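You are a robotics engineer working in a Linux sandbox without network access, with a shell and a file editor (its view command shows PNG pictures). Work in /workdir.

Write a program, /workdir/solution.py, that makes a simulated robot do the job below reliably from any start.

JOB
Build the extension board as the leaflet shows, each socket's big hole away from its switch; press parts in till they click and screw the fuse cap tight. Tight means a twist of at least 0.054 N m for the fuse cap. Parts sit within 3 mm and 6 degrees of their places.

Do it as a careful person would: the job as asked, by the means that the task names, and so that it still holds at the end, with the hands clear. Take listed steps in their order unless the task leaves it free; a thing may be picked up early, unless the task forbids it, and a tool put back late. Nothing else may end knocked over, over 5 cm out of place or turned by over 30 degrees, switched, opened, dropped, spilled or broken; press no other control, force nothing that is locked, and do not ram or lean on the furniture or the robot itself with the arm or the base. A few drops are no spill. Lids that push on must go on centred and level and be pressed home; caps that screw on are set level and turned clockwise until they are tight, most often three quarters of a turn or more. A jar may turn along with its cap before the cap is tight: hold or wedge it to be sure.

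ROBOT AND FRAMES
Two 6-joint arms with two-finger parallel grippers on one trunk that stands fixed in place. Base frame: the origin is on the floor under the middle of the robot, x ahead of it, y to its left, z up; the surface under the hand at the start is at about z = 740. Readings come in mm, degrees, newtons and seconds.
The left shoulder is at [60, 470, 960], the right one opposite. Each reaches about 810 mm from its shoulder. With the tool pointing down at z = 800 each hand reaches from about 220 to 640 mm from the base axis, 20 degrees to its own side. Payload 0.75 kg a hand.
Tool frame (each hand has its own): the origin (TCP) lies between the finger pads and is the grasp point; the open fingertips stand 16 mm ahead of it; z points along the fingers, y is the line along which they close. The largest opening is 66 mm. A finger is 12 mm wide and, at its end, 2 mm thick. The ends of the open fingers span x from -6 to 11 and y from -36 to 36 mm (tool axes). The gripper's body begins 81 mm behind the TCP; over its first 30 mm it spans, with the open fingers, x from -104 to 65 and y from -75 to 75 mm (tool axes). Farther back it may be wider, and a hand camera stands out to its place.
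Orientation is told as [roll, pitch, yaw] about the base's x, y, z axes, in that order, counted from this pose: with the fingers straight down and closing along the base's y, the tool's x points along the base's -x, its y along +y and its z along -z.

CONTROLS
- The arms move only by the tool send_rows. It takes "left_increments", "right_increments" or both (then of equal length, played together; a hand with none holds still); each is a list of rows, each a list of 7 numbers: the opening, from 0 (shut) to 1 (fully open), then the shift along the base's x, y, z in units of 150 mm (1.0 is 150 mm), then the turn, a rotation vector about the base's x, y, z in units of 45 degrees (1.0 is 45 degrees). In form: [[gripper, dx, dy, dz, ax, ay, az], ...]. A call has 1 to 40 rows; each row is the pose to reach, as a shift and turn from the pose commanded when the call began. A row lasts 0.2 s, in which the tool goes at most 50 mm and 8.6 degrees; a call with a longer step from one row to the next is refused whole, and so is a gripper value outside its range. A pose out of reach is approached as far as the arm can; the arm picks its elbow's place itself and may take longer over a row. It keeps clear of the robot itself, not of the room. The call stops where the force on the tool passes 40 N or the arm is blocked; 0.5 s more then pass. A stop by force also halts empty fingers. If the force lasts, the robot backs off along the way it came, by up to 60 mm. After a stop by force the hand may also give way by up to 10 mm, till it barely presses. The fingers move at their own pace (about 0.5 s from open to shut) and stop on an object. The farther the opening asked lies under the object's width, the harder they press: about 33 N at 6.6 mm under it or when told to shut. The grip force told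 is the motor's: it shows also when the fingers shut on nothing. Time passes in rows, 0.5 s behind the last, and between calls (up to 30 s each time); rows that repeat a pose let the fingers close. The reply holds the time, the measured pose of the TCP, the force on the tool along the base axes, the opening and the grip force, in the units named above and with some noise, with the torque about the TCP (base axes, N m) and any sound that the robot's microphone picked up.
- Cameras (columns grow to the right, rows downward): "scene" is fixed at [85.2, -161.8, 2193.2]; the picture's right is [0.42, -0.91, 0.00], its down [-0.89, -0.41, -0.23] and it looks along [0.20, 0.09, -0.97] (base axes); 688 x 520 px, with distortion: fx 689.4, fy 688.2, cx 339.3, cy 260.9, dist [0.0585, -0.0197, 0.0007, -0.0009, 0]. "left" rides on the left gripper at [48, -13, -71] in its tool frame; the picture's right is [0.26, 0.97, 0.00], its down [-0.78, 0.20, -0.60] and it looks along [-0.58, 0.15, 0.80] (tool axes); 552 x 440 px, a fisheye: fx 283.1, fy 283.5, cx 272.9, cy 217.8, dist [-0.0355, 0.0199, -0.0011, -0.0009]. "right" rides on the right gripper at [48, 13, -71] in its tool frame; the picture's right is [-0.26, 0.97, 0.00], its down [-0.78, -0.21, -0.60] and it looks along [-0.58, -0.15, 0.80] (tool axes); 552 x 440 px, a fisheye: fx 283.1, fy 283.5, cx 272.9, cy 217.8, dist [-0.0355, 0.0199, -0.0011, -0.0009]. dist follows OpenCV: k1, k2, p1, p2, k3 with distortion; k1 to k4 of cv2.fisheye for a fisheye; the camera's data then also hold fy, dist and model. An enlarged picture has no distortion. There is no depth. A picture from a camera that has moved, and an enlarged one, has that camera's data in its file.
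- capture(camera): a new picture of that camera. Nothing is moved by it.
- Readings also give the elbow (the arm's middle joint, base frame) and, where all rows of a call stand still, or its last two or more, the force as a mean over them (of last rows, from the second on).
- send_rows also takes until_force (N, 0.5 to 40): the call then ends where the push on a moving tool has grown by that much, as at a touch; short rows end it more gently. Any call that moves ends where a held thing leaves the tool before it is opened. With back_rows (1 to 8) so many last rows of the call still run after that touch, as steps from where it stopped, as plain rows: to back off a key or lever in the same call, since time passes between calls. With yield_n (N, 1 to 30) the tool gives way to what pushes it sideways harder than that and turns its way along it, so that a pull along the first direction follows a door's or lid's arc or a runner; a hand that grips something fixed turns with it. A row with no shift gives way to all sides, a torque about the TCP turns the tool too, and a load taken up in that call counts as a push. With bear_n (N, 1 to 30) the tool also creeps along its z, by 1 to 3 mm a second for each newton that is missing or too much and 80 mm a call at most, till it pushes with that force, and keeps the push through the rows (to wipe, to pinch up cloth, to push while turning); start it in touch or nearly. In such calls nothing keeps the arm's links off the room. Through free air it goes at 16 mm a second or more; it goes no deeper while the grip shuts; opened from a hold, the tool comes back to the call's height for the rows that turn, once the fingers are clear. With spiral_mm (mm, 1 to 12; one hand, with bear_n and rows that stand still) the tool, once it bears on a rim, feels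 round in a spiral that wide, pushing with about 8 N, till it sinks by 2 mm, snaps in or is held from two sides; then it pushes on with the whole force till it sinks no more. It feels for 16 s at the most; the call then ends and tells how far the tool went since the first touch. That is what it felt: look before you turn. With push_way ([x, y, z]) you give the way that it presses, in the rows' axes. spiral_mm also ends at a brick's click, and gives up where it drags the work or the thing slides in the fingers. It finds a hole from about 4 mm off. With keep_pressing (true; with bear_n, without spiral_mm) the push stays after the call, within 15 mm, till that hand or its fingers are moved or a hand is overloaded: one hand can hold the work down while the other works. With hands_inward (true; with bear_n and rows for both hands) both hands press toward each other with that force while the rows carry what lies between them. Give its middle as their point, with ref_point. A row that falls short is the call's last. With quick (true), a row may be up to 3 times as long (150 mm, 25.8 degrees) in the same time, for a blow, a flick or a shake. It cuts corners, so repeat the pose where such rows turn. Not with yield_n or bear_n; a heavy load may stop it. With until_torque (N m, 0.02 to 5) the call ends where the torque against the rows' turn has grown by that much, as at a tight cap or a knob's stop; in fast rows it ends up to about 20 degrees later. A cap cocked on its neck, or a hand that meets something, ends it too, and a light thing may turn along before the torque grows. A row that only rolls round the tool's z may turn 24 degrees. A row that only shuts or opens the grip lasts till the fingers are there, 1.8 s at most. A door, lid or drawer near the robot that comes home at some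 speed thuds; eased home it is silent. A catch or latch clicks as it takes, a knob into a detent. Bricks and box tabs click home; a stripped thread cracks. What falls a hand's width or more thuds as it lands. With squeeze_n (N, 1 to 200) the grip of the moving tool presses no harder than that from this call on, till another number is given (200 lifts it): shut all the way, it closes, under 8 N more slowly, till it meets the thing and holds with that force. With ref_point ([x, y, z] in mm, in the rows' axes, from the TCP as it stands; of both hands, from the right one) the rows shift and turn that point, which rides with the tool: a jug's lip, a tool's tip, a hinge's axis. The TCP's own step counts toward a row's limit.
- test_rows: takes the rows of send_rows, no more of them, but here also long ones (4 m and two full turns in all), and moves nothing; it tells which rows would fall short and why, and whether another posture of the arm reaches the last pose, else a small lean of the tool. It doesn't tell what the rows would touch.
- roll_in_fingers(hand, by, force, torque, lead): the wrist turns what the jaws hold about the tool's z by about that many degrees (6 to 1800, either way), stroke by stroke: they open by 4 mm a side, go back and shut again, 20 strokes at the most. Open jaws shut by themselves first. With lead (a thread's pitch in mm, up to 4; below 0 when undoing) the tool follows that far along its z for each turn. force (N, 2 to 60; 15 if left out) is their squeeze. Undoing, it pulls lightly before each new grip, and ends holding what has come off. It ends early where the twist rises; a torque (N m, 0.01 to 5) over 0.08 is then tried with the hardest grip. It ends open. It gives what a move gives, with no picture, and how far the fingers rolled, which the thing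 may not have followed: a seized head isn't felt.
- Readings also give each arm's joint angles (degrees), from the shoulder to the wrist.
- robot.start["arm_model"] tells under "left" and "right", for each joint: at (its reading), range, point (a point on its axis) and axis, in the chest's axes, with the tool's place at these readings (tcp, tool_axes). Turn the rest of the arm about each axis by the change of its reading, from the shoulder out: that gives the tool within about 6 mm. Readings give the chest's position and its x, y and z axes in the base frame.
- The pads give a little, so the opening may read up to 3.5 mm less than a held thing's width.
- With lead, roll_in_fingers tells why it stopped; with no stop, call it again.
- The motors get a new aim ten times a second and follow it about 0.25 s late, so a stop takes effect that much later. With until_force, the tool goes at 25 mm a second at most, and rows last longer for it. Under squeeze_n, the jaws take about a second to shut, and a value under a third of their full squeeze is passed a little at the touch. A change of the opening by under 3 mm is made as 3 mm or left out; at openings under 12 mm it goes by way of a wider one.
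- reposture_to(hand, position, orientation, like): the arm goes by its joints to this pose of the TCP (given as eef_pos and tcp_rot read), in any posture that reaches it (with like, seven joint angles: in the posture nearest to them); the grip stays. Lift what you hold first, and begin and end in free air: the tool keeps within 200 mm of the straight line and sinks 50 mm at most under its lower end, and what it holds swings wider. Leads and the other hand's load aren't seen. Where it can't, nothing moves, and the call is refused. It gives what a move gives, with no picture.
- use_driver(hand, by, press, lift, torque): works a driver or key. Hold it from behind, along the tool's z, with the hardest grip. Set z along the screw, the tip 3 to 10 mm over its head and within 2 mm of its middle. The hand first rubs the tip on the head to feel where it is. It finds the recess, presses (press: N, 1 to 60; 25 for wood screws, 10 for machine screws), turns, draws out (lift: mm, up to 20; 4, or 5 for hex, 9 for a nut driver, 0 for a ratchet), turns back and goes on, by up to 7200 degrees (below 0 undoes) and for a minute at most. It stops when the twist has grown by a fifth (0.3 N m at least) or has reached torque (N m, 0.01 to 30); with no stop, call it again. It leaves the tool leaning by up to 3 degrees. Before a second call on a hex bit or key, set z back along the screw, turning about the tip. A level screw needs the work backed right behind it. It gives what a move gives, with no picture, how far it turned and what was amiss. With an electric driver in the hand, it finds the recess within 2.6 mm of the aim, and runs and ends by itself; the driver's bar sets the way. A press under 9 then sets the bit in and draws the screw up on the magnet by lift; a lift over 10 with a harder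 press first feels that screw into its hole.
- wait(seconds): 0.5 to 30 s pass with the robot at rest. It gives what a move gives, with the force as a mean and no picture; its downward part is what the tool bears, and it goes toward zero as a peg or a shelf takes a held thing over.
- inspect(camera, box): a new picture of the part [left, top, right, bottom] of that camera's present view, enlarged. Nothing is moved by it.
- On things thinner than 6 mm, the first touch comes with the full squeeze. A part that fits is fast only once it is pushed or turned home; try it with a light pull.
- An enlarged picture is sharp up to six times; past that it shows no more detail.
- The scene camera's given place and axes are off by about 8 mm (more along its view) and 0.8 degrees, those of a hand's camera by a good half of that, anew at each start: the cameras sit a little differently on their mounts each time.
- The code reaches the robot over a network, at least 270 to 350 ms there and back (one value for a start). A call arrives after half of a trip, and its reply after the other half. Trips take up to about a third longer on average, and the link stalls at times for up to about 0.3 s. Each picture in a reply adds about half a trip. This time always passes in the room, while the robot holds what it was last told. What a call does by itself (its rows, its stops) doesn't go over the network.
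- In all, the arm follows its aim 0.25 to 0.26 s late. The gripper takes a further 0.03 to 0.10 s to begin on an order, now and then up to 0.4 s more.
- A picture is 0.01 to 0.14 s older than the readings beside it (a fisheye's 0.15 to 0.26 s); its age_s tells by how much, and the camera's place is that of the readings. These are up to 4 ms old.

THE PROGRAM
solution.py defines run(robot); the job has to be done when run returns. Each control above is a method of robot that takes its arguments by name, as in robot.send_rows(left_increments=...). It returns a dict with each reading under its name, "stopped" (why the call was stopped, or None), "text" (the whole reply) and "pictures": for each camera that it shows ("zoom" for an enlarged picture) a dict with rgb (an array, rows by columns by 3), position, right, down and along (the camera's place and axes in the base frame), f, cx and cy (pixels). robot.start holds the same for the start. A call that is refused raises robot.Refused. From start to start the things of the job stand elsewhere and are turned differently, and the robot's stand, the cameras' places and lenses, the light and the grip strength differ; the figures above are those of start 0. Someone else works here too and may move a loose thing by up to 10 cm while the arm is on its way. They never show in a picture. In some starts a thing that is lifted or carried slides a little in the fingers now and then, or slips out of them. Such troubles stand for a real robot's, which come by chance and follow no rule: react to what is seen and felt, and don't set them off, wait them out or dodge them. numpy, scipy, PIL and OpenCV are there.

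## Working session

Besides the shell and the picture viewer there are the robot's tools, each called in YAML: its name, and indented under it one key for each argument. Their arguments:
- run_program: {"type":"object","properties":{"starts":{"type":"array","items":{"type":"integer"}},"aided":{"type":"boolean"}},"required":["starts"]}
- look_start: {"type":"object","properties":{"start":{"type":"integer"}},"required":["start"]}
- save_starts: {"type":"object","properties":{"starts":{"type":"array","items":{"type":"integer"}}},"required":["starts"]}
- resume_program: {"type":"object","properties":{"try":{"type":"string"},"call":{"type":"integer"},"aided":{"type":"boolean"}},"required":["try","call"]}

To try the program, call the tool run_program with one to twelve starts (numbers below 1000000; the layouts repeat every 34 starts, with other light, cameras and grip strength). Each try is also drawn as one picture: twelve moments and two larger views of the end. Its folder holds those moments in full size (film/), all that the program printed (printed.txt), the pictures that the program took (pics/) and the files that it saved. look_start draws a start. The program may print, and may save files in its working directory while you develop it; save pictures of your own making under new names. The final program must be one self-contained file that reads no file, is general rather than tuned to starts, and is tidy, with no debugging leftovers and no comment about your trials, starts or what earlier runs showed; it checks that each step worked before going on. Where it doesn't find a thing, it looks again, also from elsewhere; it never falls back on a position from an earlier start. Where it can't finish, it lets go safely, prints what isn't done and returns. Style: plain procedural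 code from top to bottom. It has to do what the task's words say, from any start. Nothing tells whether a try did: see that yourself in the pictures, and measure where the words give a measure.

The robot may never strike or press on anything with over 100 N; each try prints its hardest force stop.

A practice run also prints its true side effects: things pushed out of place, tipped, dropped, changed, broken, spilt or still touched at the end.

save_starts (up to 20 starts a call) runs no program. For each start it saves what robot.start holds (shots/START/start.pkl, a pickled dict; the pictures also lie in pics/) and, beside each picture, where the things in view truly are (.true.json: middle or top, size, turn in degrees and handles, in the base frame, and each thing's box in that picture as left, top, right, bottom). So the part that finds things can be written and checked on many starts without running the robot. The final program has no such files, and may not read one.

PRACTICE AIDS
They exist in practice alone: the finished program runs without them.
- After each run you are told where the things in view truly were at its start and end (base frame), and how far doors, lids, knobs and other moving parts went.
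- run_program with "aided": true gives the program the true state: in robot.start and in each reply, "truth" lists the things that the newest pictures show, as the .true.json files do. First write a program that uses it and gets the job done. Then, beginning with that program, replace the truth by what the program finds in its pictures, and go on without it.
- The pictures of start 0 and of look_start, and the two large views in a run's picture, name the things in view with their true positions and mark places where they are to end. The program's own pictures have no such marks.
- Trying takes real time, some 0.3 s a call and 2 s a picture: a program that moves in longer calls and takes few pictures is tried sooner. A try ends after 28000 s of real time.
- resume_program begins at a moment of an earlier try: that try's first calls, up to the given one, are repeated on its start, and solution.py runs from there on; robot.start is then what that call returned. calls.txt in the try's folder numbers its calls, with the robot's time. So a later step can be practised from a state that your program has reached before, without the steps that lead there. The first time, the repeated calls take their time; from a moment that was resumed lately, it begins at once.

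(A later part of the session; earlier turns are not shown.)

```bash
cd /workdir; cat src/55_moving.py src/60_calibrating.py src/65_planning.py src/70_surveying.py
```

```text
# ---------------------------------------------------------------- moving

PARKED = {hand: backward(hand, pose(rz(-side * 97) @ DOWN, (30, side * 235, 1010)))
          for hand, side in zip(HANDS, (1, -1))}


def follow(world, arm, path, extra=0.0, **options):
    """Takes the joints through a path, leading each by its friction; extra is added to the aims."""
    if arm.pop("lost", False):
        reposture(world, arm, arm["joints"] + lag(arm["joints"], 0))
        arm["target"], arm["way"] = arm["joints"], np.zeros(6)
    aims = []
    for q in path:
        arm["way"] = np.clip(arm["way"] + (q - arm["target"]) / 0.1, -1, 1)
        arm["target"] = q
        aims.append(q + lag(q, arm["way"]) + arm["bias"])
    return play(world, arm, np.array(aims) + extra, **options)


def resample(arm, corners, step, ease=0):
    """Joint angles along a path with corners, about so many mm apart, the first and last steps shorter."""
    lengths = [0]
    for a, b in zip(corners, corners[1:]):
        tips = apply(true_pose(arm, np.linspace(a, b, 9)), np.zeros((1, 3)))[:, 0]
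        turned = max(norm(twist_to(true_pose(arm, a), true_pose(arm, b))[3:]), 0.7 * np.abs(b - a).max())
        lengths.append(lengths[-1] + max(np.linalg.norm(np.diff(tips, axis=0), axis=1).sum(), 6 * turned, 0.01))
    count = int(np.ceil(lengths[-1] / step)) + ease
    speeds = np.minimum(np.minimum(np.arange(count) + 1, count - np.arange(count)), ease + 1)
    stations = np.cumsum(speeds) / speeds.sum() * lengths[-1]
    return np.stack([np.interp(stations, lengths, column) for column in np.array(corners).T], 1)


def drawn_in(arm, q, up, inward):
    T = shifted(true_pose(arm, q), UP * up - rz(q[0])[:, 0] * inward)
    wanted = joints_for(arm, T)
    wanted[3:] = q[3:] + np.clip(wrap(wanted[3:] - q[3:]), -20, 20)
    return np.clip(wanted, LOWEST + 2, HIGHEST - 2)


def travel(world, arm, goal):
    """Goes to joint angles by the lowest way round that keeps well clear of everything."""
    maps, points, start = relief(world, [arm["held"]]), hand_points(arm), arm["target"]
    routes = []
    for up, inward in ((0, 0), (30, 0), (70, 20), (120, 50), (90, 120), (170, 140), (150, 230)):
        corners = [start, drawn_in(arm, start, up, inward), drawn_in(arm, goal, up, inward), goal]
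        if inward > 40:
            corners[1:-1] = [drawn_in(arm, start, 40, 10), *corners[1:-1], drawn_in(arm, goal, 40, 10)]
        gaps = clearances(maps, true_pose(arm, resample(arm, corners, 8)), points)
        routes.append((np.sum(gaps[2] < 20) + 20 * np.sum(gaps[1] < 8), len(routes), corners))
        if routes[-1][0] == 0:
            break
    arm["bias"] = np.zeros(6)
    return follow(world, arm, resample(arm, min(routes)[2], 40, ease=2))


def straight(arm, T, step):
    """Joint angles along the straight line to a pose, with short steps at both ends."""
    start = true_pose(arm, arm["target"])
    twist = twist_to(start, T)
    count = int(np.ceil(max(norm(twist[:3]), 6 * norm(twist[3:])) / step)) + 2
    shares = (1 - np.cos(np.arange(1, count + 1) / count * np.pi)) / 2
    return joints_for(arm, np.array([nudged(start, twist * share) for share in shares]))


def glide(world, arm, T, step=10.0, **options):
    return follow(world, arm, straight(arm, T, step), **options)


def miss(arm, T, points):
    """How far these points of the tool lie to the side of where they would be at T."""
    return np.linalg.norm((apply(tool_pose(arm), points) - apply(T, points))[:, :2], axis=1).max()


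def arrive(world, arm, T, points, tolerance):
    """Comes down onto a pose, each joint moving as it will in the descent, and learns what is amiss."""
    q = joints_for(arm, T)
    rise = joints_for(arm, raised(T, 8)) - q
    rise = np.where(rise < 0, -1, 1) * np.maximum(np.abs(rise), 0.4)
    for _ in range(5):
        follow(world, arm, q + rise * np.array([1, 1, 1, 0.75, 0.5, 0.3, 0.15, 0.05, 0])[:, None])
        if miss(arm, T, points) < tolerance and abs(tool_pose(arm)[2, 3] - T[2, 3]) < 2 * tolerance:
            return True
        arm["bias"] = arm["bias"] + np.clip(0.8 * (q - arm["joints"]), -1, 1)
        tolerance *= 1.15
    return False


def set_grip(world, arm, opening, **options):
    arm["grip"] = float(np.clip(opening, 0, FULL_OPENING))
    return follow(world, arm, [arm["target"]] * 3, **options)


def make_way(world, arm):
    """Parks the other arm."""
    for other in world["arms"].values():
        if other is not arm and norm(other["target"] - PARKED[other["hand"]]) > 10:
            travel(world, other, PARKED[other["hand"]])


ATTITUDES = np.array([rz(way) @ ry(tilt) @ rz(roll - way) @ DOWN for tilt in (0, 15, 30, 45, 60)
                      for way in range(0, 360 if tilt else 1, 20) for roll in range(0, 360, 20)])


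def viewpoints(arm, maps, target, distance):
    """Joint angles from which the hand's camera sees a point past the fingers, and each view's slant."""
    eye = arm["camera"][:3, 3]
    sight = (np.array([0, 0, 90]) - eye) / norm((0, 0, 90) - eye)
    poses = pose(ATTITUDES, target - ATTITUDES @ (eye + sight * distance))
    q = joints_for(arm, poses)
    fine = np.flatnonzero(leeway(q) > 4)
    fine = fine[clearances(maps[2:], poses[fine], hand_points(arm))[0] > 25]
    return q[fine], np.arccos(-(ATTITUDES[fine] @ sight)[:, 2]) / DEG


# ---------------------------------------------------------------- calibrating the arms on the shell
# An arm's errors: six joint offsets, the shift and tilt of its foot, the shift and turn of its camera.

ERROR_SIZES = np.array([2.5, 1.5, 1.5, 4, 4, 4, 20, 20, 6, 0.4, 0.4, 4, 4, 4, 0.5, 0.5, 0.5])


def with_errors(arm, errors):
    shoulder, eye = pose(p=SHOULDERS[arm["hand"]]), pose(p=arm["camera"][:3, 3])
    return {"offsets": errors[:6], "foot": nudged(shoulder, np.r_[errors[6:11], 0]) @ inv(shoulder),
            "lens error": nudged(eye, errors[11:]) @ inv(eye)}


def seen_at(arm, errors, view):
    """Where a view puts the shell if the arm has these errors."""
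    trial = {**arm, **with_errors(arm, errors)}
    return true_pose(trial, view["joints"]) @ trial["lens error"] @ view["shell"]


def sensitivity(arm, errors, view):
    T = seen_at(arm, errors, view)
    return np.array([twist_to(T, seen_at(arm, errors + step, view)) for step in np.eye(17) * 0.01]).T / 0.01


def fit_errors(arm, errors, views, shell):
    """The errors that best explain the views, their covariance and each view's misfit."""
    for _ in range(4):
        information, pull, misfits = np.diag(ERROR_SIZES ** -2), -errors / ERROR_SIZES ** 2, []
        for view in views:
            J, residual = sensitivity(arm, errors, view), twist_to(seen_at(arm, errors, view), shell)
            weight = np.linalg.inv(4 * view["covariance"] + spread(0.4, 0.08))
            misfits.append(residual @ weight @ residual)
            weight /= 1 + misfits[-1] / 20 * (len(views) > 4)
            information += J.T @ weight @ J
            pull += J.T @ weight @ residual
        errors = errors + np.linalg.solve(information, pull)
    return errors, np.linalg.inv(information), np.array(misfits)


def calibrate(world, arm):
    """Looks at the shell in many postures; True if the views agree."""
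    shell, maps = world["board"]["pose"], relief(world)
    make_way(world, arm)
    choices = []
    for x, distance in ((-50, 200), (50, 200), (0, 280), (0, 400)):
        q, slant = viewpoints(arm, maps, apply(shell, (x, 0, 20)), distance)
        choices += list(q[(slant < 55) & (np.abs(q[:, 5]) < 130) & (np.abs(q[:, 3]) < 90)])
    choices = np.array(choices)
    errors, covariance, views, misfits = np.zeros(17), np.diag(ERROR_SIZES ** 2), [], []
    novelty = -np.abs(choices - np.median(choices, 0)).sum(1)
    for attempt in range(18):
        travel(world, arm, choices[novelty.argmax()])
        apart = np.linalg.norm((choices - choices[novelty.argmax()]) * (3, 3, 2, 1, 1.5, 0.6), axis=1)
        novelty = np.minimum(novelty, apart) if attempt else apart
        picture = hand_picture(world, arm, surroundings("shell", shell, 12 if len(views) > 3 else 40))
        view = {"joints": arm["joints"], "shell": picture["mounted"] @ inv(picture["pose"]) @ shell}
        J = sensitivity(arm, errors, view)
        fit = locate(picture, MODELS["shell"], shell, J @ covariance @ J.T + spread(2, 0.5), [fingers(arm)])
        if fit and fit["score"] > 0.55:
            fit = refine(picture, MODELS["shell"], fit["pose"], fit["pose"], spread(20, 5), [fingers(arm)], (3, 2))
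            view.update(shell=picture["mounted"] @ inv(picture["pose"]) @ fit["pose"], covariance=fit["covariance"])
            views.append(view)
            errors, covariance, misfits = fit_errors(arm, errors, views, shell)
            arm.update(with_errors(arm, errors))
            trace("view", arm["hand"], arm["joints"].round(), round(fit["score"], 2), misfits.round(), picture=picture, fits=[fit])
        if np.sum(np.less(misfits, 30)) >= 11:
            trace("errors", errors, np.sqrt(np.diag(covariance)))
            return True
    return False


# ---------------------------------------------------------------- choosing grasps
# A part that no hand can take straight to its place is put down on the way, once or twice.

HOVER = 50.0
# Ways to hold each kind: the turn of the closing line from the part's y, the width, the point between
# the pads, how low and how far to the side of it a fingertip may go, the most tilt, and a cost.
GRIPS = {
    **{name: [(0, 8.3, (x, 0, 11), 6, 99, 45, abs(x) / 25) for x in (0, -26, 26, -52, 52)] for name in RAIL_PLACES},
    "surge guard": [(0, 40, (0, 0, 11), 3.5, 9, 110, 0), (90, 24, (0, 0, 11), 3.5, 17, 110, 0)],
    "frame": [(0, 59.5, (-4, -26.25, 8), 4, 99, 35, 0), (0, 20.5, (-4, -6.75, 8), 4, 99, 15, 1)]
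    + [(90, 15, (x, 16, 8), 4, 99, 35, 3) for x in (-30, 22)],
    "charger": [(0, 45, (0, 0, 23), 5.5, 8, 180, 0), (90, 22, (0, 0, 23), 5.5, 19, 180, 0.5)],
    "socket": [(0, 45, (0, 0, 23), 5.5, 19, 180, 0), (90, 44, (0, 0, 23), 5.5, 19, 180, 0)],
    "switch": [(0, 30, (0, 0, 23), 5.5, 8, 180, 0), (90, 22, (0, 0, 23), 5.5, 12, 180, 0)],
    "holder": [(0, 20, (0, 0, 23), 5.5, 7, 120, 0)],
    "lamp": [(0, 14, (0, 0, 24), 6.5, 4.7, 120, 0)],
    "cover": [(0, 56.8, (-4, -27.6, 8), 3, 99, 25, 0), (0, 15.1, (-4, -6.75, 8), 3, 99, 20, 1)]
    + [(0, 56.8, (-4, -27.6, 7), 5, 99, 35, 0.2)] + [(90, 6.6, (x, 14, 7), 5, 99, 35, 3) for x in (-30, 22)],
    "fuse": [(0, 6, (0, 0, 26), 7, 1.8, 110, 0)],
    "cap": [(0, 23.5, (0, 0, 14), 7, 9, 110, 0)],
}


def grasps_of(kind):
    """Poses of the tool in the part's frame, with each one's width and cost."""
    poses, widths, costs = [], [], []
    for line, width, point, low, side, most, cost in GRIPS[kind]:
        for tilt in np.arange(-most, most + 1, 5):
            for flip in (0, 180):
                R = ry(tilt) @ rz(flip) @ DOWN
                T = pose(R, -R @ (0 if kind == "cap" else 2.0, 0, 9))
                tips = apply(T, TIP_POINTS[TIP_POINTS[:, 2] > 7])
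                way = -np.sign(tilt) * (20 < abs(tilt) < 160)
                T = shifted(T, (-way * max((way * tips[:, 0]).max() - side, 0), 0,
                                max(-low - tips[:, 2].min(), 0) * (abs(tilt) < 115)))
                poses.append(pose(rz(line), point) @ T)
                widths.append(width)
                costs.append(cost)
    return {"poses": np.array(poses), "widths": np.array(widths), "costs": np.array(costs)}


GRASPS = {kind: grasps_of(kind) for kind in GRIPS}


def equivalents(kind, T):
    """The poses of a part that can't be told from this one."""
    if kind in ROUND and abs(T[2, 2]) > 0.7:
        return T @ pose(rz(np.arange(0, 360, 15)))
    if kind in ROUND:
        return pose(rz(heading(T[:3, 2])) @ ry(np.arccos(T[2, 2]) / DEG), T[:3, 3])[None]
    return T @ pose(rz([0] if kind in ("socket", "frame", "cover") else [0, 180]))


def grasp_costs(arm, maps, kind, poses, spare, inserting=False):
    """The cost of each grasp on a part at each pose; infinite where the hand can't get there."""
    grasps = GRASPS[kind]
    tools = (poses[:, None] @ grasps["poses"]).reshape(-1, 4, 4)
    costs = np.full(len(tools), np.inf)
    index = np.flatnonzero(tools[:, 2, 2] < -np.cos(58 * DEG))
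    q = joints_for(arm, tools[index])
    index, q = index[leeway(q) > 2], q[leeway(q) > 2]
    above = joints_for(arm, raised(tools[index], HOVER))
    room = np.minimum(leeway(q), leeway(above))
    fine = (room > 2) & (np.abs(above - q).max(1) < 30)
    index, q, room = index[fine], q[fine], room[fine]
    tilt = np.arccos(np.minimum(-tools[index, 2, 2], 1)) / DEG
    costs[index] = (tilt / 35) ** 2 + np.maximum(1 - room / 12, 0) ** 2 * 3 + np.maximum(1 - q[:, 4] / 35, 0) * 4
    if inserting:
        eye = apply(tools[index], arm["camera"][None, :3, 3])[:, 0] - tools[index, :3, 3]
        costs[index] += np.maximum(0.65 - eye[:, 2] / np.linalg.norm(eye, axis=1), 0) * 12
    widths = np.resize(grasps["widths"], len(tools))
    for width in np.unique(widths):
        some, opening = index[widths[index] == width], min(width + 2 * spare, FULL_OPENING)
        tips = clearances(maps[:2], tools[some], opened(TIP_POINTS, opening))
        body = clearances(maps[1:], tools[some], np.vstack([opened(ROOT_POINTS, opening), BODY_POINTS]))
        costs[some] += np.where((tips[0] < 1) | (body[0] < 4), np.inf,
                                1.5 * (tips[1] < 1) + 3 * np.clip(1 - body[1] / 15, 0, 1))
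    return costs.reshape(len(poses), -1)


def options(world, maps, kind, poses, spare, inserting=False):
    """For each of these poses, the cost of each grasp of each hand, and the equivalent pose that has it."""
    variants = [equivalents(kind, T) for T in poses]
    ends = np.cumsum([len(group) for group in variants])[:-1]
    costs = np.hstack([grasp_costs(world["arms"][hand], maps, kind, np.vstack(variants), spare, inserting)
                       for hand in HANDS])
    groups = np.split(costs, ends)
    return (np.array([group.min(0) for group in groups]),
            [group[cost.argmin(0)] for group, cost in zip(variants, groups)])


def stopovers(world, maps, thing, count):
    """Free poses on the table at which a part could be put down."""
    kind, rng = thing["kind"], np.random.default_rng(world["moves"])
    rests = [(0, 0), (82.9, 0)] if kind in ("switch", "charger") else RESTS[kind][:1]
    spots = rng.uniform((230, -350, TABLE), (620, 480, TABLE), (40000, 3))
    spots[::2] = rng.uniform((230, -130, TABLE), (480, 130, TABLE), (20000, 3))
    poses = pose(rz(rng.uniform(0, 360, len(spots))), spots)
    poses = poses @ np.array([resting(kind, rest) for rest in rests])[rng.integers(len(rests), size=len(spots))]
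    low, high = bounds(kind)
    body = np.array(np.meshgrid(*(np.linspace(a, b, int((b - a) / 16) + 2) for a, b in zip(low, high)))).reshape(3, -1).T
    blocked = np.where((maps[2] > TABLE + 1) | ~world["table"], 1e4, 0).astype(np.float32)
    poses = poses[clearances([blocked], poses, apply(np.eye(4), [middle(kind)]))[0] > 0]
    return poses[clearances([blocked], poses, body)[0] > 0][:count]


def plan_move(world, thing, goal, upright=False):
    """The next move of a part on its way to the goal; None if there is no way."""
    kind, maps = thing["kind"], relief(world, [thing])
    grasps = GRASPS[kind]
    extra = np.tile(grasps["costs"], 2)
    (start,), (starts,) = options(world, maps, kind, [thing["pose"]], 5)
    (end,), (ends,) = options(world, maps, kind, [goal], 2.5, inserting=True)
    if upright:
        end = end + np.where(np.tile(grasps["poses"][:, 2, 2], 2) < -0.999, 0, np.inf)
    total, target, final = start + end + extra, ends, True
    if total.min() > 7:
        poses = stopovers(world, maps, thing, 150 if kind in ROUND else 400)
        costs, variants = options(world, maps, kind, poses, 5) if len(poses) else (np.zeros((0, len(end))), [])
        rest_of_way = (costs + end + extra).min(1)
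        if len(poses) and (costs + start + rest_of_way[:, None]).min() > 8:
            onward = (costs + extra + rest_of_way[:, None]).min(0) + 4
            rest_of_way = np.minimum(rest_of_way, (costs + onward).min(1))
        detours = costs + start + extra + rest_of_way[:, None] + 4
        if len(poses) and detours.min() < total.min():
            best = detours.min(1).argmin()
            total, target, final = detours[best], variants[best], False
    best = total.argmin()
    if not np.isfinite(total[best]):
        return None
    hand, number = divmod(best, len(grasps["poses"]))
    return {"arm": world["arms"][HANDS[hand]], "grasp": grasps["poses"][number], "width": grasps["widths"][number],
            "from": starts[best], "to": target[best], "final": final, "cost": total[best]}


# ---------------------------------------------------------------- the map of the table

def survey(world):
    """Maps the table with the scene camera while both arms are parked."""
    view = add_contrast(top_view(scene_tiles(world), WORK_LOW, WORK_HIGH, 1))
    return read_survey(world, view)


def read_survey(world, view):
    things = find_things(view, {"shell": 1, "cover": 1, "frame": 1, "block": 1})
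    world["leaflet"] = find_leaflet(view)
    things += find_things(view, {kind: count for kind, count in COUNTS.items() if kind not in ("shell", "cover", "frame", "block")})
    world["things"], world["board"] = things, things[0]
    pixels = np.stack(np.meshgrid(np.arange(MAP_SIZE[1]), np.arange(MAP_SIZE[0])), -1)
    spots = np.concatenate([pixels[..., ::-1] + MAP_LOW, np.full((*MAP_SIZE, 1), TABLE)], -1)
    pixels = project(view, spots)[0].astype(np.float32)
    world["table"] = cv2.remap(cv2.erode(view["on table"], np.ones((31, 31))), pixels, None, cv2.INTER_NEAREST) > 0
    world["wall"] = max(max(surroundings(thing["kind"], thing["pose"], 0)[:, 1].max() for thing in things) + 30,
                        world["board"]["pose"][1, 3] + 530)
    world["room"] = room_heights(world)
```

```bash
cd /workdir; cat src/75_handling.py src/80_inserting.py dev/tracing.py dev/e8.py dev/e9.py
```

```text
# ---------------------------------------------------------------- looking closely, picking up, putting down

def neighbours(world, thing, reach=200):
    return [(MODELS[other["kind"]], other["pose"]) for other in world["things"]
            if other is not thing and other["state"] != "held" and other["pose"] is not None
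            and norm(centre_of(other) - centre_of(thing)) < reach]


def about(T, point, shift, turn, axes=np.eye(3)):
    """Covariance of the pose T from doubts that are told at a point and in axes of their own."""
    L = lever(T[:3, 3] - point) @ np.kron(np.eye(2), axes)
    return L @ spread(shift, turn) @ L.T


def look_at(world, arm, thing, doubt):
    """The pose of a loose thing as this hand sees it; None if it isn't near its place on the map."""
    kind, T = thing["kind"], thing["pose"]
    picture = hand_picture(world, arm, surroundings(kind, T, 8 + 2 * doubt))
    if picture is None:
        return None
    others = [fingers(arm), *neighbours(world, thing)]
    swing = min(1.2 * doubt, 60 * doubt / np.ptp(bounds(kind), axis=0).max())
    fits = [locate(picture, MODELS[kind], guess, about(guess, centre_of(thing), (doubt, doubt, 1.5), (0.6, 0.6, swing)), others)
            for guess in lookalikes(kind, T)]
    fit = max(filter(None, fits), key=lambda fit: fit["score"], default=None)
    trace("look", kind, [round(fit["score"], 2) for fit in fits if fit], fit and twist_to(T, fit["pose"]), picture=picture, fits=[fit])
    return fit["pose"] if fit and fit["score"] > 0.5 else None


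def look_in_hand(world, arm, picture, shift=1.5, turn=3.0):
    """Finds how the part lies between the fingers."""
    thing, tool = arm["held"], tool_pose(arm)
    T = tool @ arm["in hand"]
    covariance = about(T, apply(tool, (2, 0, 11)), (shift, 0.7, shift), (1.2, turn, 1.2), tool[:3, :3])
    fit = locate(picture, MODELS[thing["kind"]], T, covariance, [fingers(arm)])
    trace("in hand", thing["kind"], fit and round(fit["score"], 2), fit and twist_to(arm["in hand"], inv(tool) @ fit["pose"]), picture=picture, fits=[fit])
    if fit and fit["score"] > 0.5:
        arm["in hand"] = inv(tool) @ fit["pose"]
        return True
    return False


def pick_up(world, thing, move, seen):
    arm = move["arm"]
    T = seen @ inv(thing["pose"]) @ move["from"] @ move["grasp"]
    arrive(world, arm, raised(T, 18), np.array([(0, 0, 12)]), 0.8)
    glide(world, arm, T, 4)
    trace("at grasp", twist_to(T, tool_pose(arm)), arm["force"])
    set_grip(world, arm, 0)
    trace("shut", arm["opening"], move["width"], twist_to(T, tool_pose(arm)), arm["force"])
    arm["held"], arm["in hand"], thing["state"] = thing, inv(move["grasp"]), "held"
    glide(world, arm, raised(T, HOVER))
    return look_in_hand(world, arm, hand_picture(world, arm, surroundings(thing["kind"], tool_pose(arm) @ arm["in hand"], 10)))


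def let_go(world, arm, spare):
    thing = arm["held"]
    thing["pose"], thing["state"], arm["held"] = tool_pose(arm) @ arm["in hand"], "loose", None
    set_grip(world, arm, arm["opening"] + 2 * spare + 2)


def put_down(world, move):
    arm = move["arm"]
    thing = arm["held"]
    travel(world, arm, joints_for(arm, raised(move["to"] @ move["grasp"], HOVER)))
    look_in_hand(world, arm, hand_picture(world, arm, surroundings(thing["kind"], tool_pose(arm) @ arm["in hand"], 10)))
    T = move["to"] @ inv(arm["in hand"])
    glide(world, arm, raised(T, 8))
    glide(world, arm, raised(T, -3), 3)
    trace("put down", twist_to(T, tool_pose(arm)), arm["force"])
    let_go(world, arm, 5)
    thing["pose"] = move["to"]
    glide(world, arm, raised(T, HOVER))


def fetch(world, thing, goal, upright=False):
    """Gets a part into a hand that can bring it to the goal."""
    for _ in range(8):
        world["moves"] += 1
        move = plan_move(world, thing, goal, upright)
        arm = move["arm"]
        trace("plan", thing["kind"], arm["hand"], move["final"], round(move["cost"], 1), move["to"][:3, 3], "tilts", [round(angle_between(-(move[end] @ move["grasp"])[:3, 2], UP)) for end in ("from", "to")])
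        make_way(world, arm)
        arm["grip"] = min(move["width"] + 10, FULL_OPENING)
        T = move["from"] @ move["grasp"]
        travel(world, arm, joints_for(arm, raised(T, HOVER)))
        seen = look_at(world, arm, thing, 6)
        pick_up(world, thing, move, seen)
        if move["final"]:
            return move
        put_down(world, move)


# ---------------------------------------------------------------- building the board

# Each step: the kind, its place on the board, and how far above it the part meets its guide.
STEPS = [(name, at(20, y, 6), 7) for name, (y, _) in RAIL_PLACES.items()]
STEPS += [("surge guard", at(-108, 0, 6), 6), ("frame", at(0, 0, 30), 4), ("charger", at(-106, 24, 25), 16)]
STEPS += [("socket", at(x, 24, 25), 16) for x in COLUMNS] + [("switch", at(x, -30, 25), 16) for x in COLUMNS]
STEPS += [("holder", at(-113, -30, 25), 16), ("lamp", at(-86, -30, 25), 16), ("cover", at(0, 0, 41), 12)]


def board_model(world):
    faces = list(FACES["shell"])
    for thing in world["things"]:
        if thing["state"] == "seated":
            faces += placed(FACES[thing["kind"]], thing["place"])
    return solid(faces)


def move_board(world, T):
    world["board"]["pose"] = T
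    for thing in world["things"]:
        if thing["state"] == "seated":
            thing["pose"] = T @ thing["place"]


def look_at_board(world, arm, picture, place, doubt):
    T = world["board"]["pose"]
    others = [fingers(arm)] + [(MODELS[arm["held"]["kind"]], tool_pose(arm) @ arm["in hand"])] if arm["held"] else [fingers(arm)]
    covariance = about(T, apply(T, place[:3, 3]), (doubt, doubt, 1.2), (0.4, 0.4, doubt / 2))
    fit = locate(picture, board_model(world), T, covariance, others)
    trace("board", fit and round(fit["score"], 2), fit and twist_to(T @ place, fit["pose"] @ place), picture=picture, fits=[fit])
    return fit["pose"] if fit and fit["score"] > 0.5 else None


import pickle,time,os,sys
from PIL import Image
np.set_printoptions(precision=2,suppress=True,linewidth=220)
TRACE={'n':0,'world':None}
def trace(*a,picture=None,fits=()):
    tag=''
    if picture is not None:
        TRACE['n']+=1;tag='#%d'%TRACE['n']
        im=(255*(picture['rgb']/255.)**.7).astype(np.uint8)
        for r in fits:
            if r is None: continue
            px=project(picture,apply(r['pose'],r['edges']['points']))[0]
            for (u,v),m in zip(px,r['matched']):
                cv2.circle(im,(int(round(u)),int(round(v))),1,(0,255,0) if m>.5 else (255,0,255),-1)
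        Image.fromarray(im).save('o%03d.jpg'%TRACE['n'],quality=88)
        pickle.dump({'jpg':cv2.imencode('.jpg',picture['rgb'],[1,96])[1],**{k:v for k,v in picture.items() if k not in('rgb','smooth')},
           'fits':[r and r['pose'] for r in fits],'tag':a[:2],'arms':{h:{k:v for k,v in arm.items() if k!='lens'} for h,arm in TRACE['world']['arms'].items()},
           'things':TRACE['world']['things']},open('p%03d.pkl'%TRACE['n'],'wb'))
    print('[%d]'%TRACE['world']['robot'].calls,*[str(x).replace('np.float64','') for x in a],tag)
KNOWN=('time_s','eef_pos','tcp_rot','wrist_force','mean force','moment','opening','gripper_force','joint angles','elbow','chest position','chest axes','stops so far')
class Counted:
    def __init__(s,robot,calls=0): s.r=robot;s.calls=calls;s.start=robot.start;s.Refused=robot.Refused;s.last=robot.start
    def __getattr__(s,name):
        def f(**k):
            r=getattr(s.r,name)(**k);s.calls+=1;s.last=r
            extra=[l for l in r['text'].split('\n') if l.split(':')[0].replace('left_','').replace('right_','') not in KNOWN and 'joints allow' not in l and name!='inspect']
            if extra: print('[%d] ROBOT'%s.calls,name,' | '.join(extra)[:400])
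            return r
        return f
def checkpoint(world,name):
    pickle.dump({**{k:v for k,v in world.items() if k not in('robot','room','table')},'table':np.packbits(world['table']),'calls':world['robot'].calls,'start':{'pictures':{'scene':world['robot'].start['pictures']['scene']}}},open('ck_%s.pkl'%name,'wb'))
    print('CHECKPOINT',name,world['robot'].calls)
def restore(robot,f):
    w=pickle.load(open(f,'rb'));w['robot']=Counted(robot,w['calls']);w['robot'].start=w['start'];TRACE['world']=w
    w['table']=np.unpackbits(w['table']).reshape(MAP_SIZE)>0;w['room']=room_heights(w);take_readings(w,robot.start);return w
def run(robot):
    robot=Counted(robot)
    world={'robot':robot,'arms':{h:new_arm(robot.start,h) for h in HANDS},'moves':0};TRACE['world']=world
    take_readings(world,robot.start)
    for h in HANDS: reposture(world,world['arms'][h],PARKED[h])
    survey(world)
    trace([(t['kind'],round(t['merit'],2)) for t in world['things']])
    for h in HANDS: print(calibrate(world,world['arms'][h]),time.process_time())
    world['room']=room_heights(world)
    checkpoint(world,'cal')
    kind,place,guide=STEPS[0]
    thing=[t for t in world['things'] if t['kind']==kind][0]
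    move=fetch(world,thing,world['board']['pose']@place);arm=move['arm']
    place=inv(world['board']['pose'])@move['to']
    travel(world,arm,joints_for(arm,raised(move['to']@move['grasp'],HOVER)))
    for h in (guide+8,guide+4,guide+4):
        pic=hand_picture(world,arm,np.vstack([surroundings(kind,tool_pose(arm)@arm['in hand'],10),surroundings(kind,move['to'],25)]))
        look_in_hand(world,arm,pic);B=look_at_board(world,arm,pic,place,2);move_board(world,B)
        T=B@place@inv(arm['in hand'])
        print(arrive(world,arm,raised(T,h),apply(arm['in hand'],[(-100,0,0),(100,0,0)]),.5),twist_to(raised(T,h),tool_pose(arm)),arm['bias'])
    checkpoint(world,'above')
    for h in (guide,guide-3,1,-1):
        glide(world,arm,raised(T,h),2);trace(h,twist_to(T,tool_pose(arm)),arm['force'])
    for F in (4,8,12,16,20,25,30):
        e=strain(arm,arm['target'],apply(T,(2,0,12)),-UP*F)
        r=follow(world,arm,[arm['target']]*3,extra=e);trace(F,twist_to(T,tool_pose(arm)),arm['force'],r[arm['hand']+'_moment'],arm['aim']-arm['joints'])
    follow(world,arm,[arm['target']]*3);trace(0,twist_to(T,tool_pose(arm)),arm['force'])
    let_go(world,arm,3);glide(world,arm,raised(T,70))
    pic=hand_picture(world,arm,surroundings(kind,move['to'],25))
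    B=look_at_board(world,arm,pic,place,2);thing['pose']=B@place;look_at(world,arm,thing,2)
def run(robot):
    world=restore(robot,'/workdir/runs/013_start0/ck_above.pkl');arm=world['arms']['left']
    kind,place,guide=STEPS[0];thing=arm['held']
    T=raised(true_pose(arm,arm['target']),-(guide+4))
    for h in (guide,guide-3,1,-1):
        glide(world,arm,raised(T,h),2);trace(h,twist_to(T,tool_pose(arm)),arm['force'])
    for F in (2,4,6,8,12,16,20,25,30):
        e=strain(arm,arm['target'],apply(T,(2,0,12)),-UP*F)
        r=follow(world,arm,[arm['target']]*3,extra=e);trace(F,twist_to(T,tool_pose(arm)),arm['force'],r[arm['hand']+'_moment'],arm['aim']-arm['joints'])
    print([k for k in r if k not in robot.start])
    for h in (0,2,4,7,10):
        glide(world,arm,raised(T,h),2);trace(h,twist_to(T,tool_pose(arm)),arm['force'])
    pic=hand_picture(world,arm,surroundings(kind,thing['pose'] if 0 else tool_pose(arm)@arm['in hand'],25))
    trace('x',picture=pic)
```

View /workdir/start0/pics/000_scene.png

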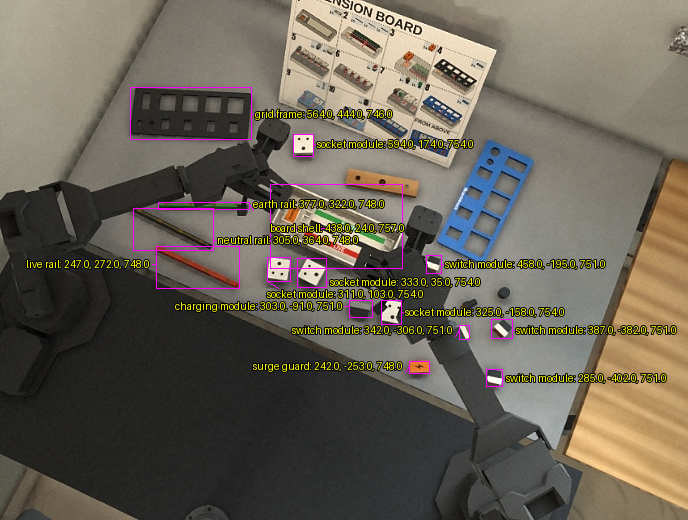

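```bash
cd /workdir; ls v | head -80; ls runs; ls runs/001*/ runs/001*/pics | head -60
```

```text
a.png
a0.png
a1.png
a7.png
b.png
c.png
m0.png
m12.png
m18.png
m24.png
m30.png
m6.png
s0.png
003_start0
004_start0
004_start1
005_start0
006_start0
007_start0
007_start13
007_start2
007_start27
007_start30
007_start6
008_start0
008_start1
009_start0
010_start0
010_start17
011_start1
011_start11
011_start14
011_start24
011_start25
011_start31
011_start32
011_start4
011_start8
011_start9
012_start0
013_start0
014_start0
015_start0
016_start0ls: cannot access 'runs/001*/': No such file or directory
ls: cannot access 'runs/001*/pics': No such file or directory
```

```bash
cd /workdir; ls runs/003_start0 runs/003_start0/pics | head -60; ls runs/004_start0 runs/004_start0/pics | head -70; cat mont.py
```

```text
runs/003_start0:
calls.txt
film
film.png
pics
printed.txt
solution.py

runs/003_start0/pics:
000_left.json
000_left.png
000_right.json
000_right.png
000_scene.json
000_scene.png
001_zoom.json
001_zoom.png
002_zoom.json
002_zoom.png
003_zoom.json
003_zoom.png
004_zoom.json
004_zoom.png
005_zoom.json
005_zoom.png
006_zoom.json
006_zoom.png
007_zoom.json
007_zoom.png
008_left.json
008_left.png
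runs/004_start0:
calls.txt
film
film.png
log.pkl
pics
printed.txt
solution.py

runs/004_start0/pics:
000_left.json
000_left.png
000_right.json
000_right.png
000_scene.json
000_scene.png
import sys
from PIL import Image, ImageDraw
def mont(files,out,cols=2,scale=1.0,label=True):
    ims=[Image.open(f).convert('RGB') for f in files]
    ims=[i.resize((int(i.width*scale),int(i.height*scale)),Image.LANCZOS) if scale!=1 else i for i in ims]
    w=max(i.width for i in ims);h=max(i.height for i in ims)
    rows=(len(ims)+cols-1)//cols
    M=Image.new('RGB',(w*cols,h*rows))
    for j,im in enumerate(ims):
        if label: ImageDraw.Draw(im).text((3,3),files[j].split('/')[-1],fill=(255,255,0))
        M.paste(im,((j%cols)*w,(j//cols)*h))
    M.save(out)
if __name__=='__main__':
    mont(sys.argv[4:],sys.argv[1],int(sys.argv[2]),float(sys.argv[3]))
```

```bash
cd /workdir; python3 mont.py v/a.png 4 0.45 runs/003_start0/pics/00[1-7]_zoom.png; python3 -c "
from PIL import Image
import glob
for f in sorted(glob.glob('runs/003_start0/pics/*zoom.png')): print(f,Image.open(f).size)"
```

```text
runs/003_start0/pics/001_zoom.png (688, 516)
runs/003_start0/pics/002_zoom.png (688, 516)
runs/003_start0/pics/003_zoom.png (688, 516)
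runs/003_start0/pics/004_zoom.png (688, 516)
runs/003_start0/pics/005_zoom.png (688, 516)
runs/003_start0/pics/006_zoom.png (688, 516)
runs/003_start0/pics/007_zoom.png (688, 516)
```

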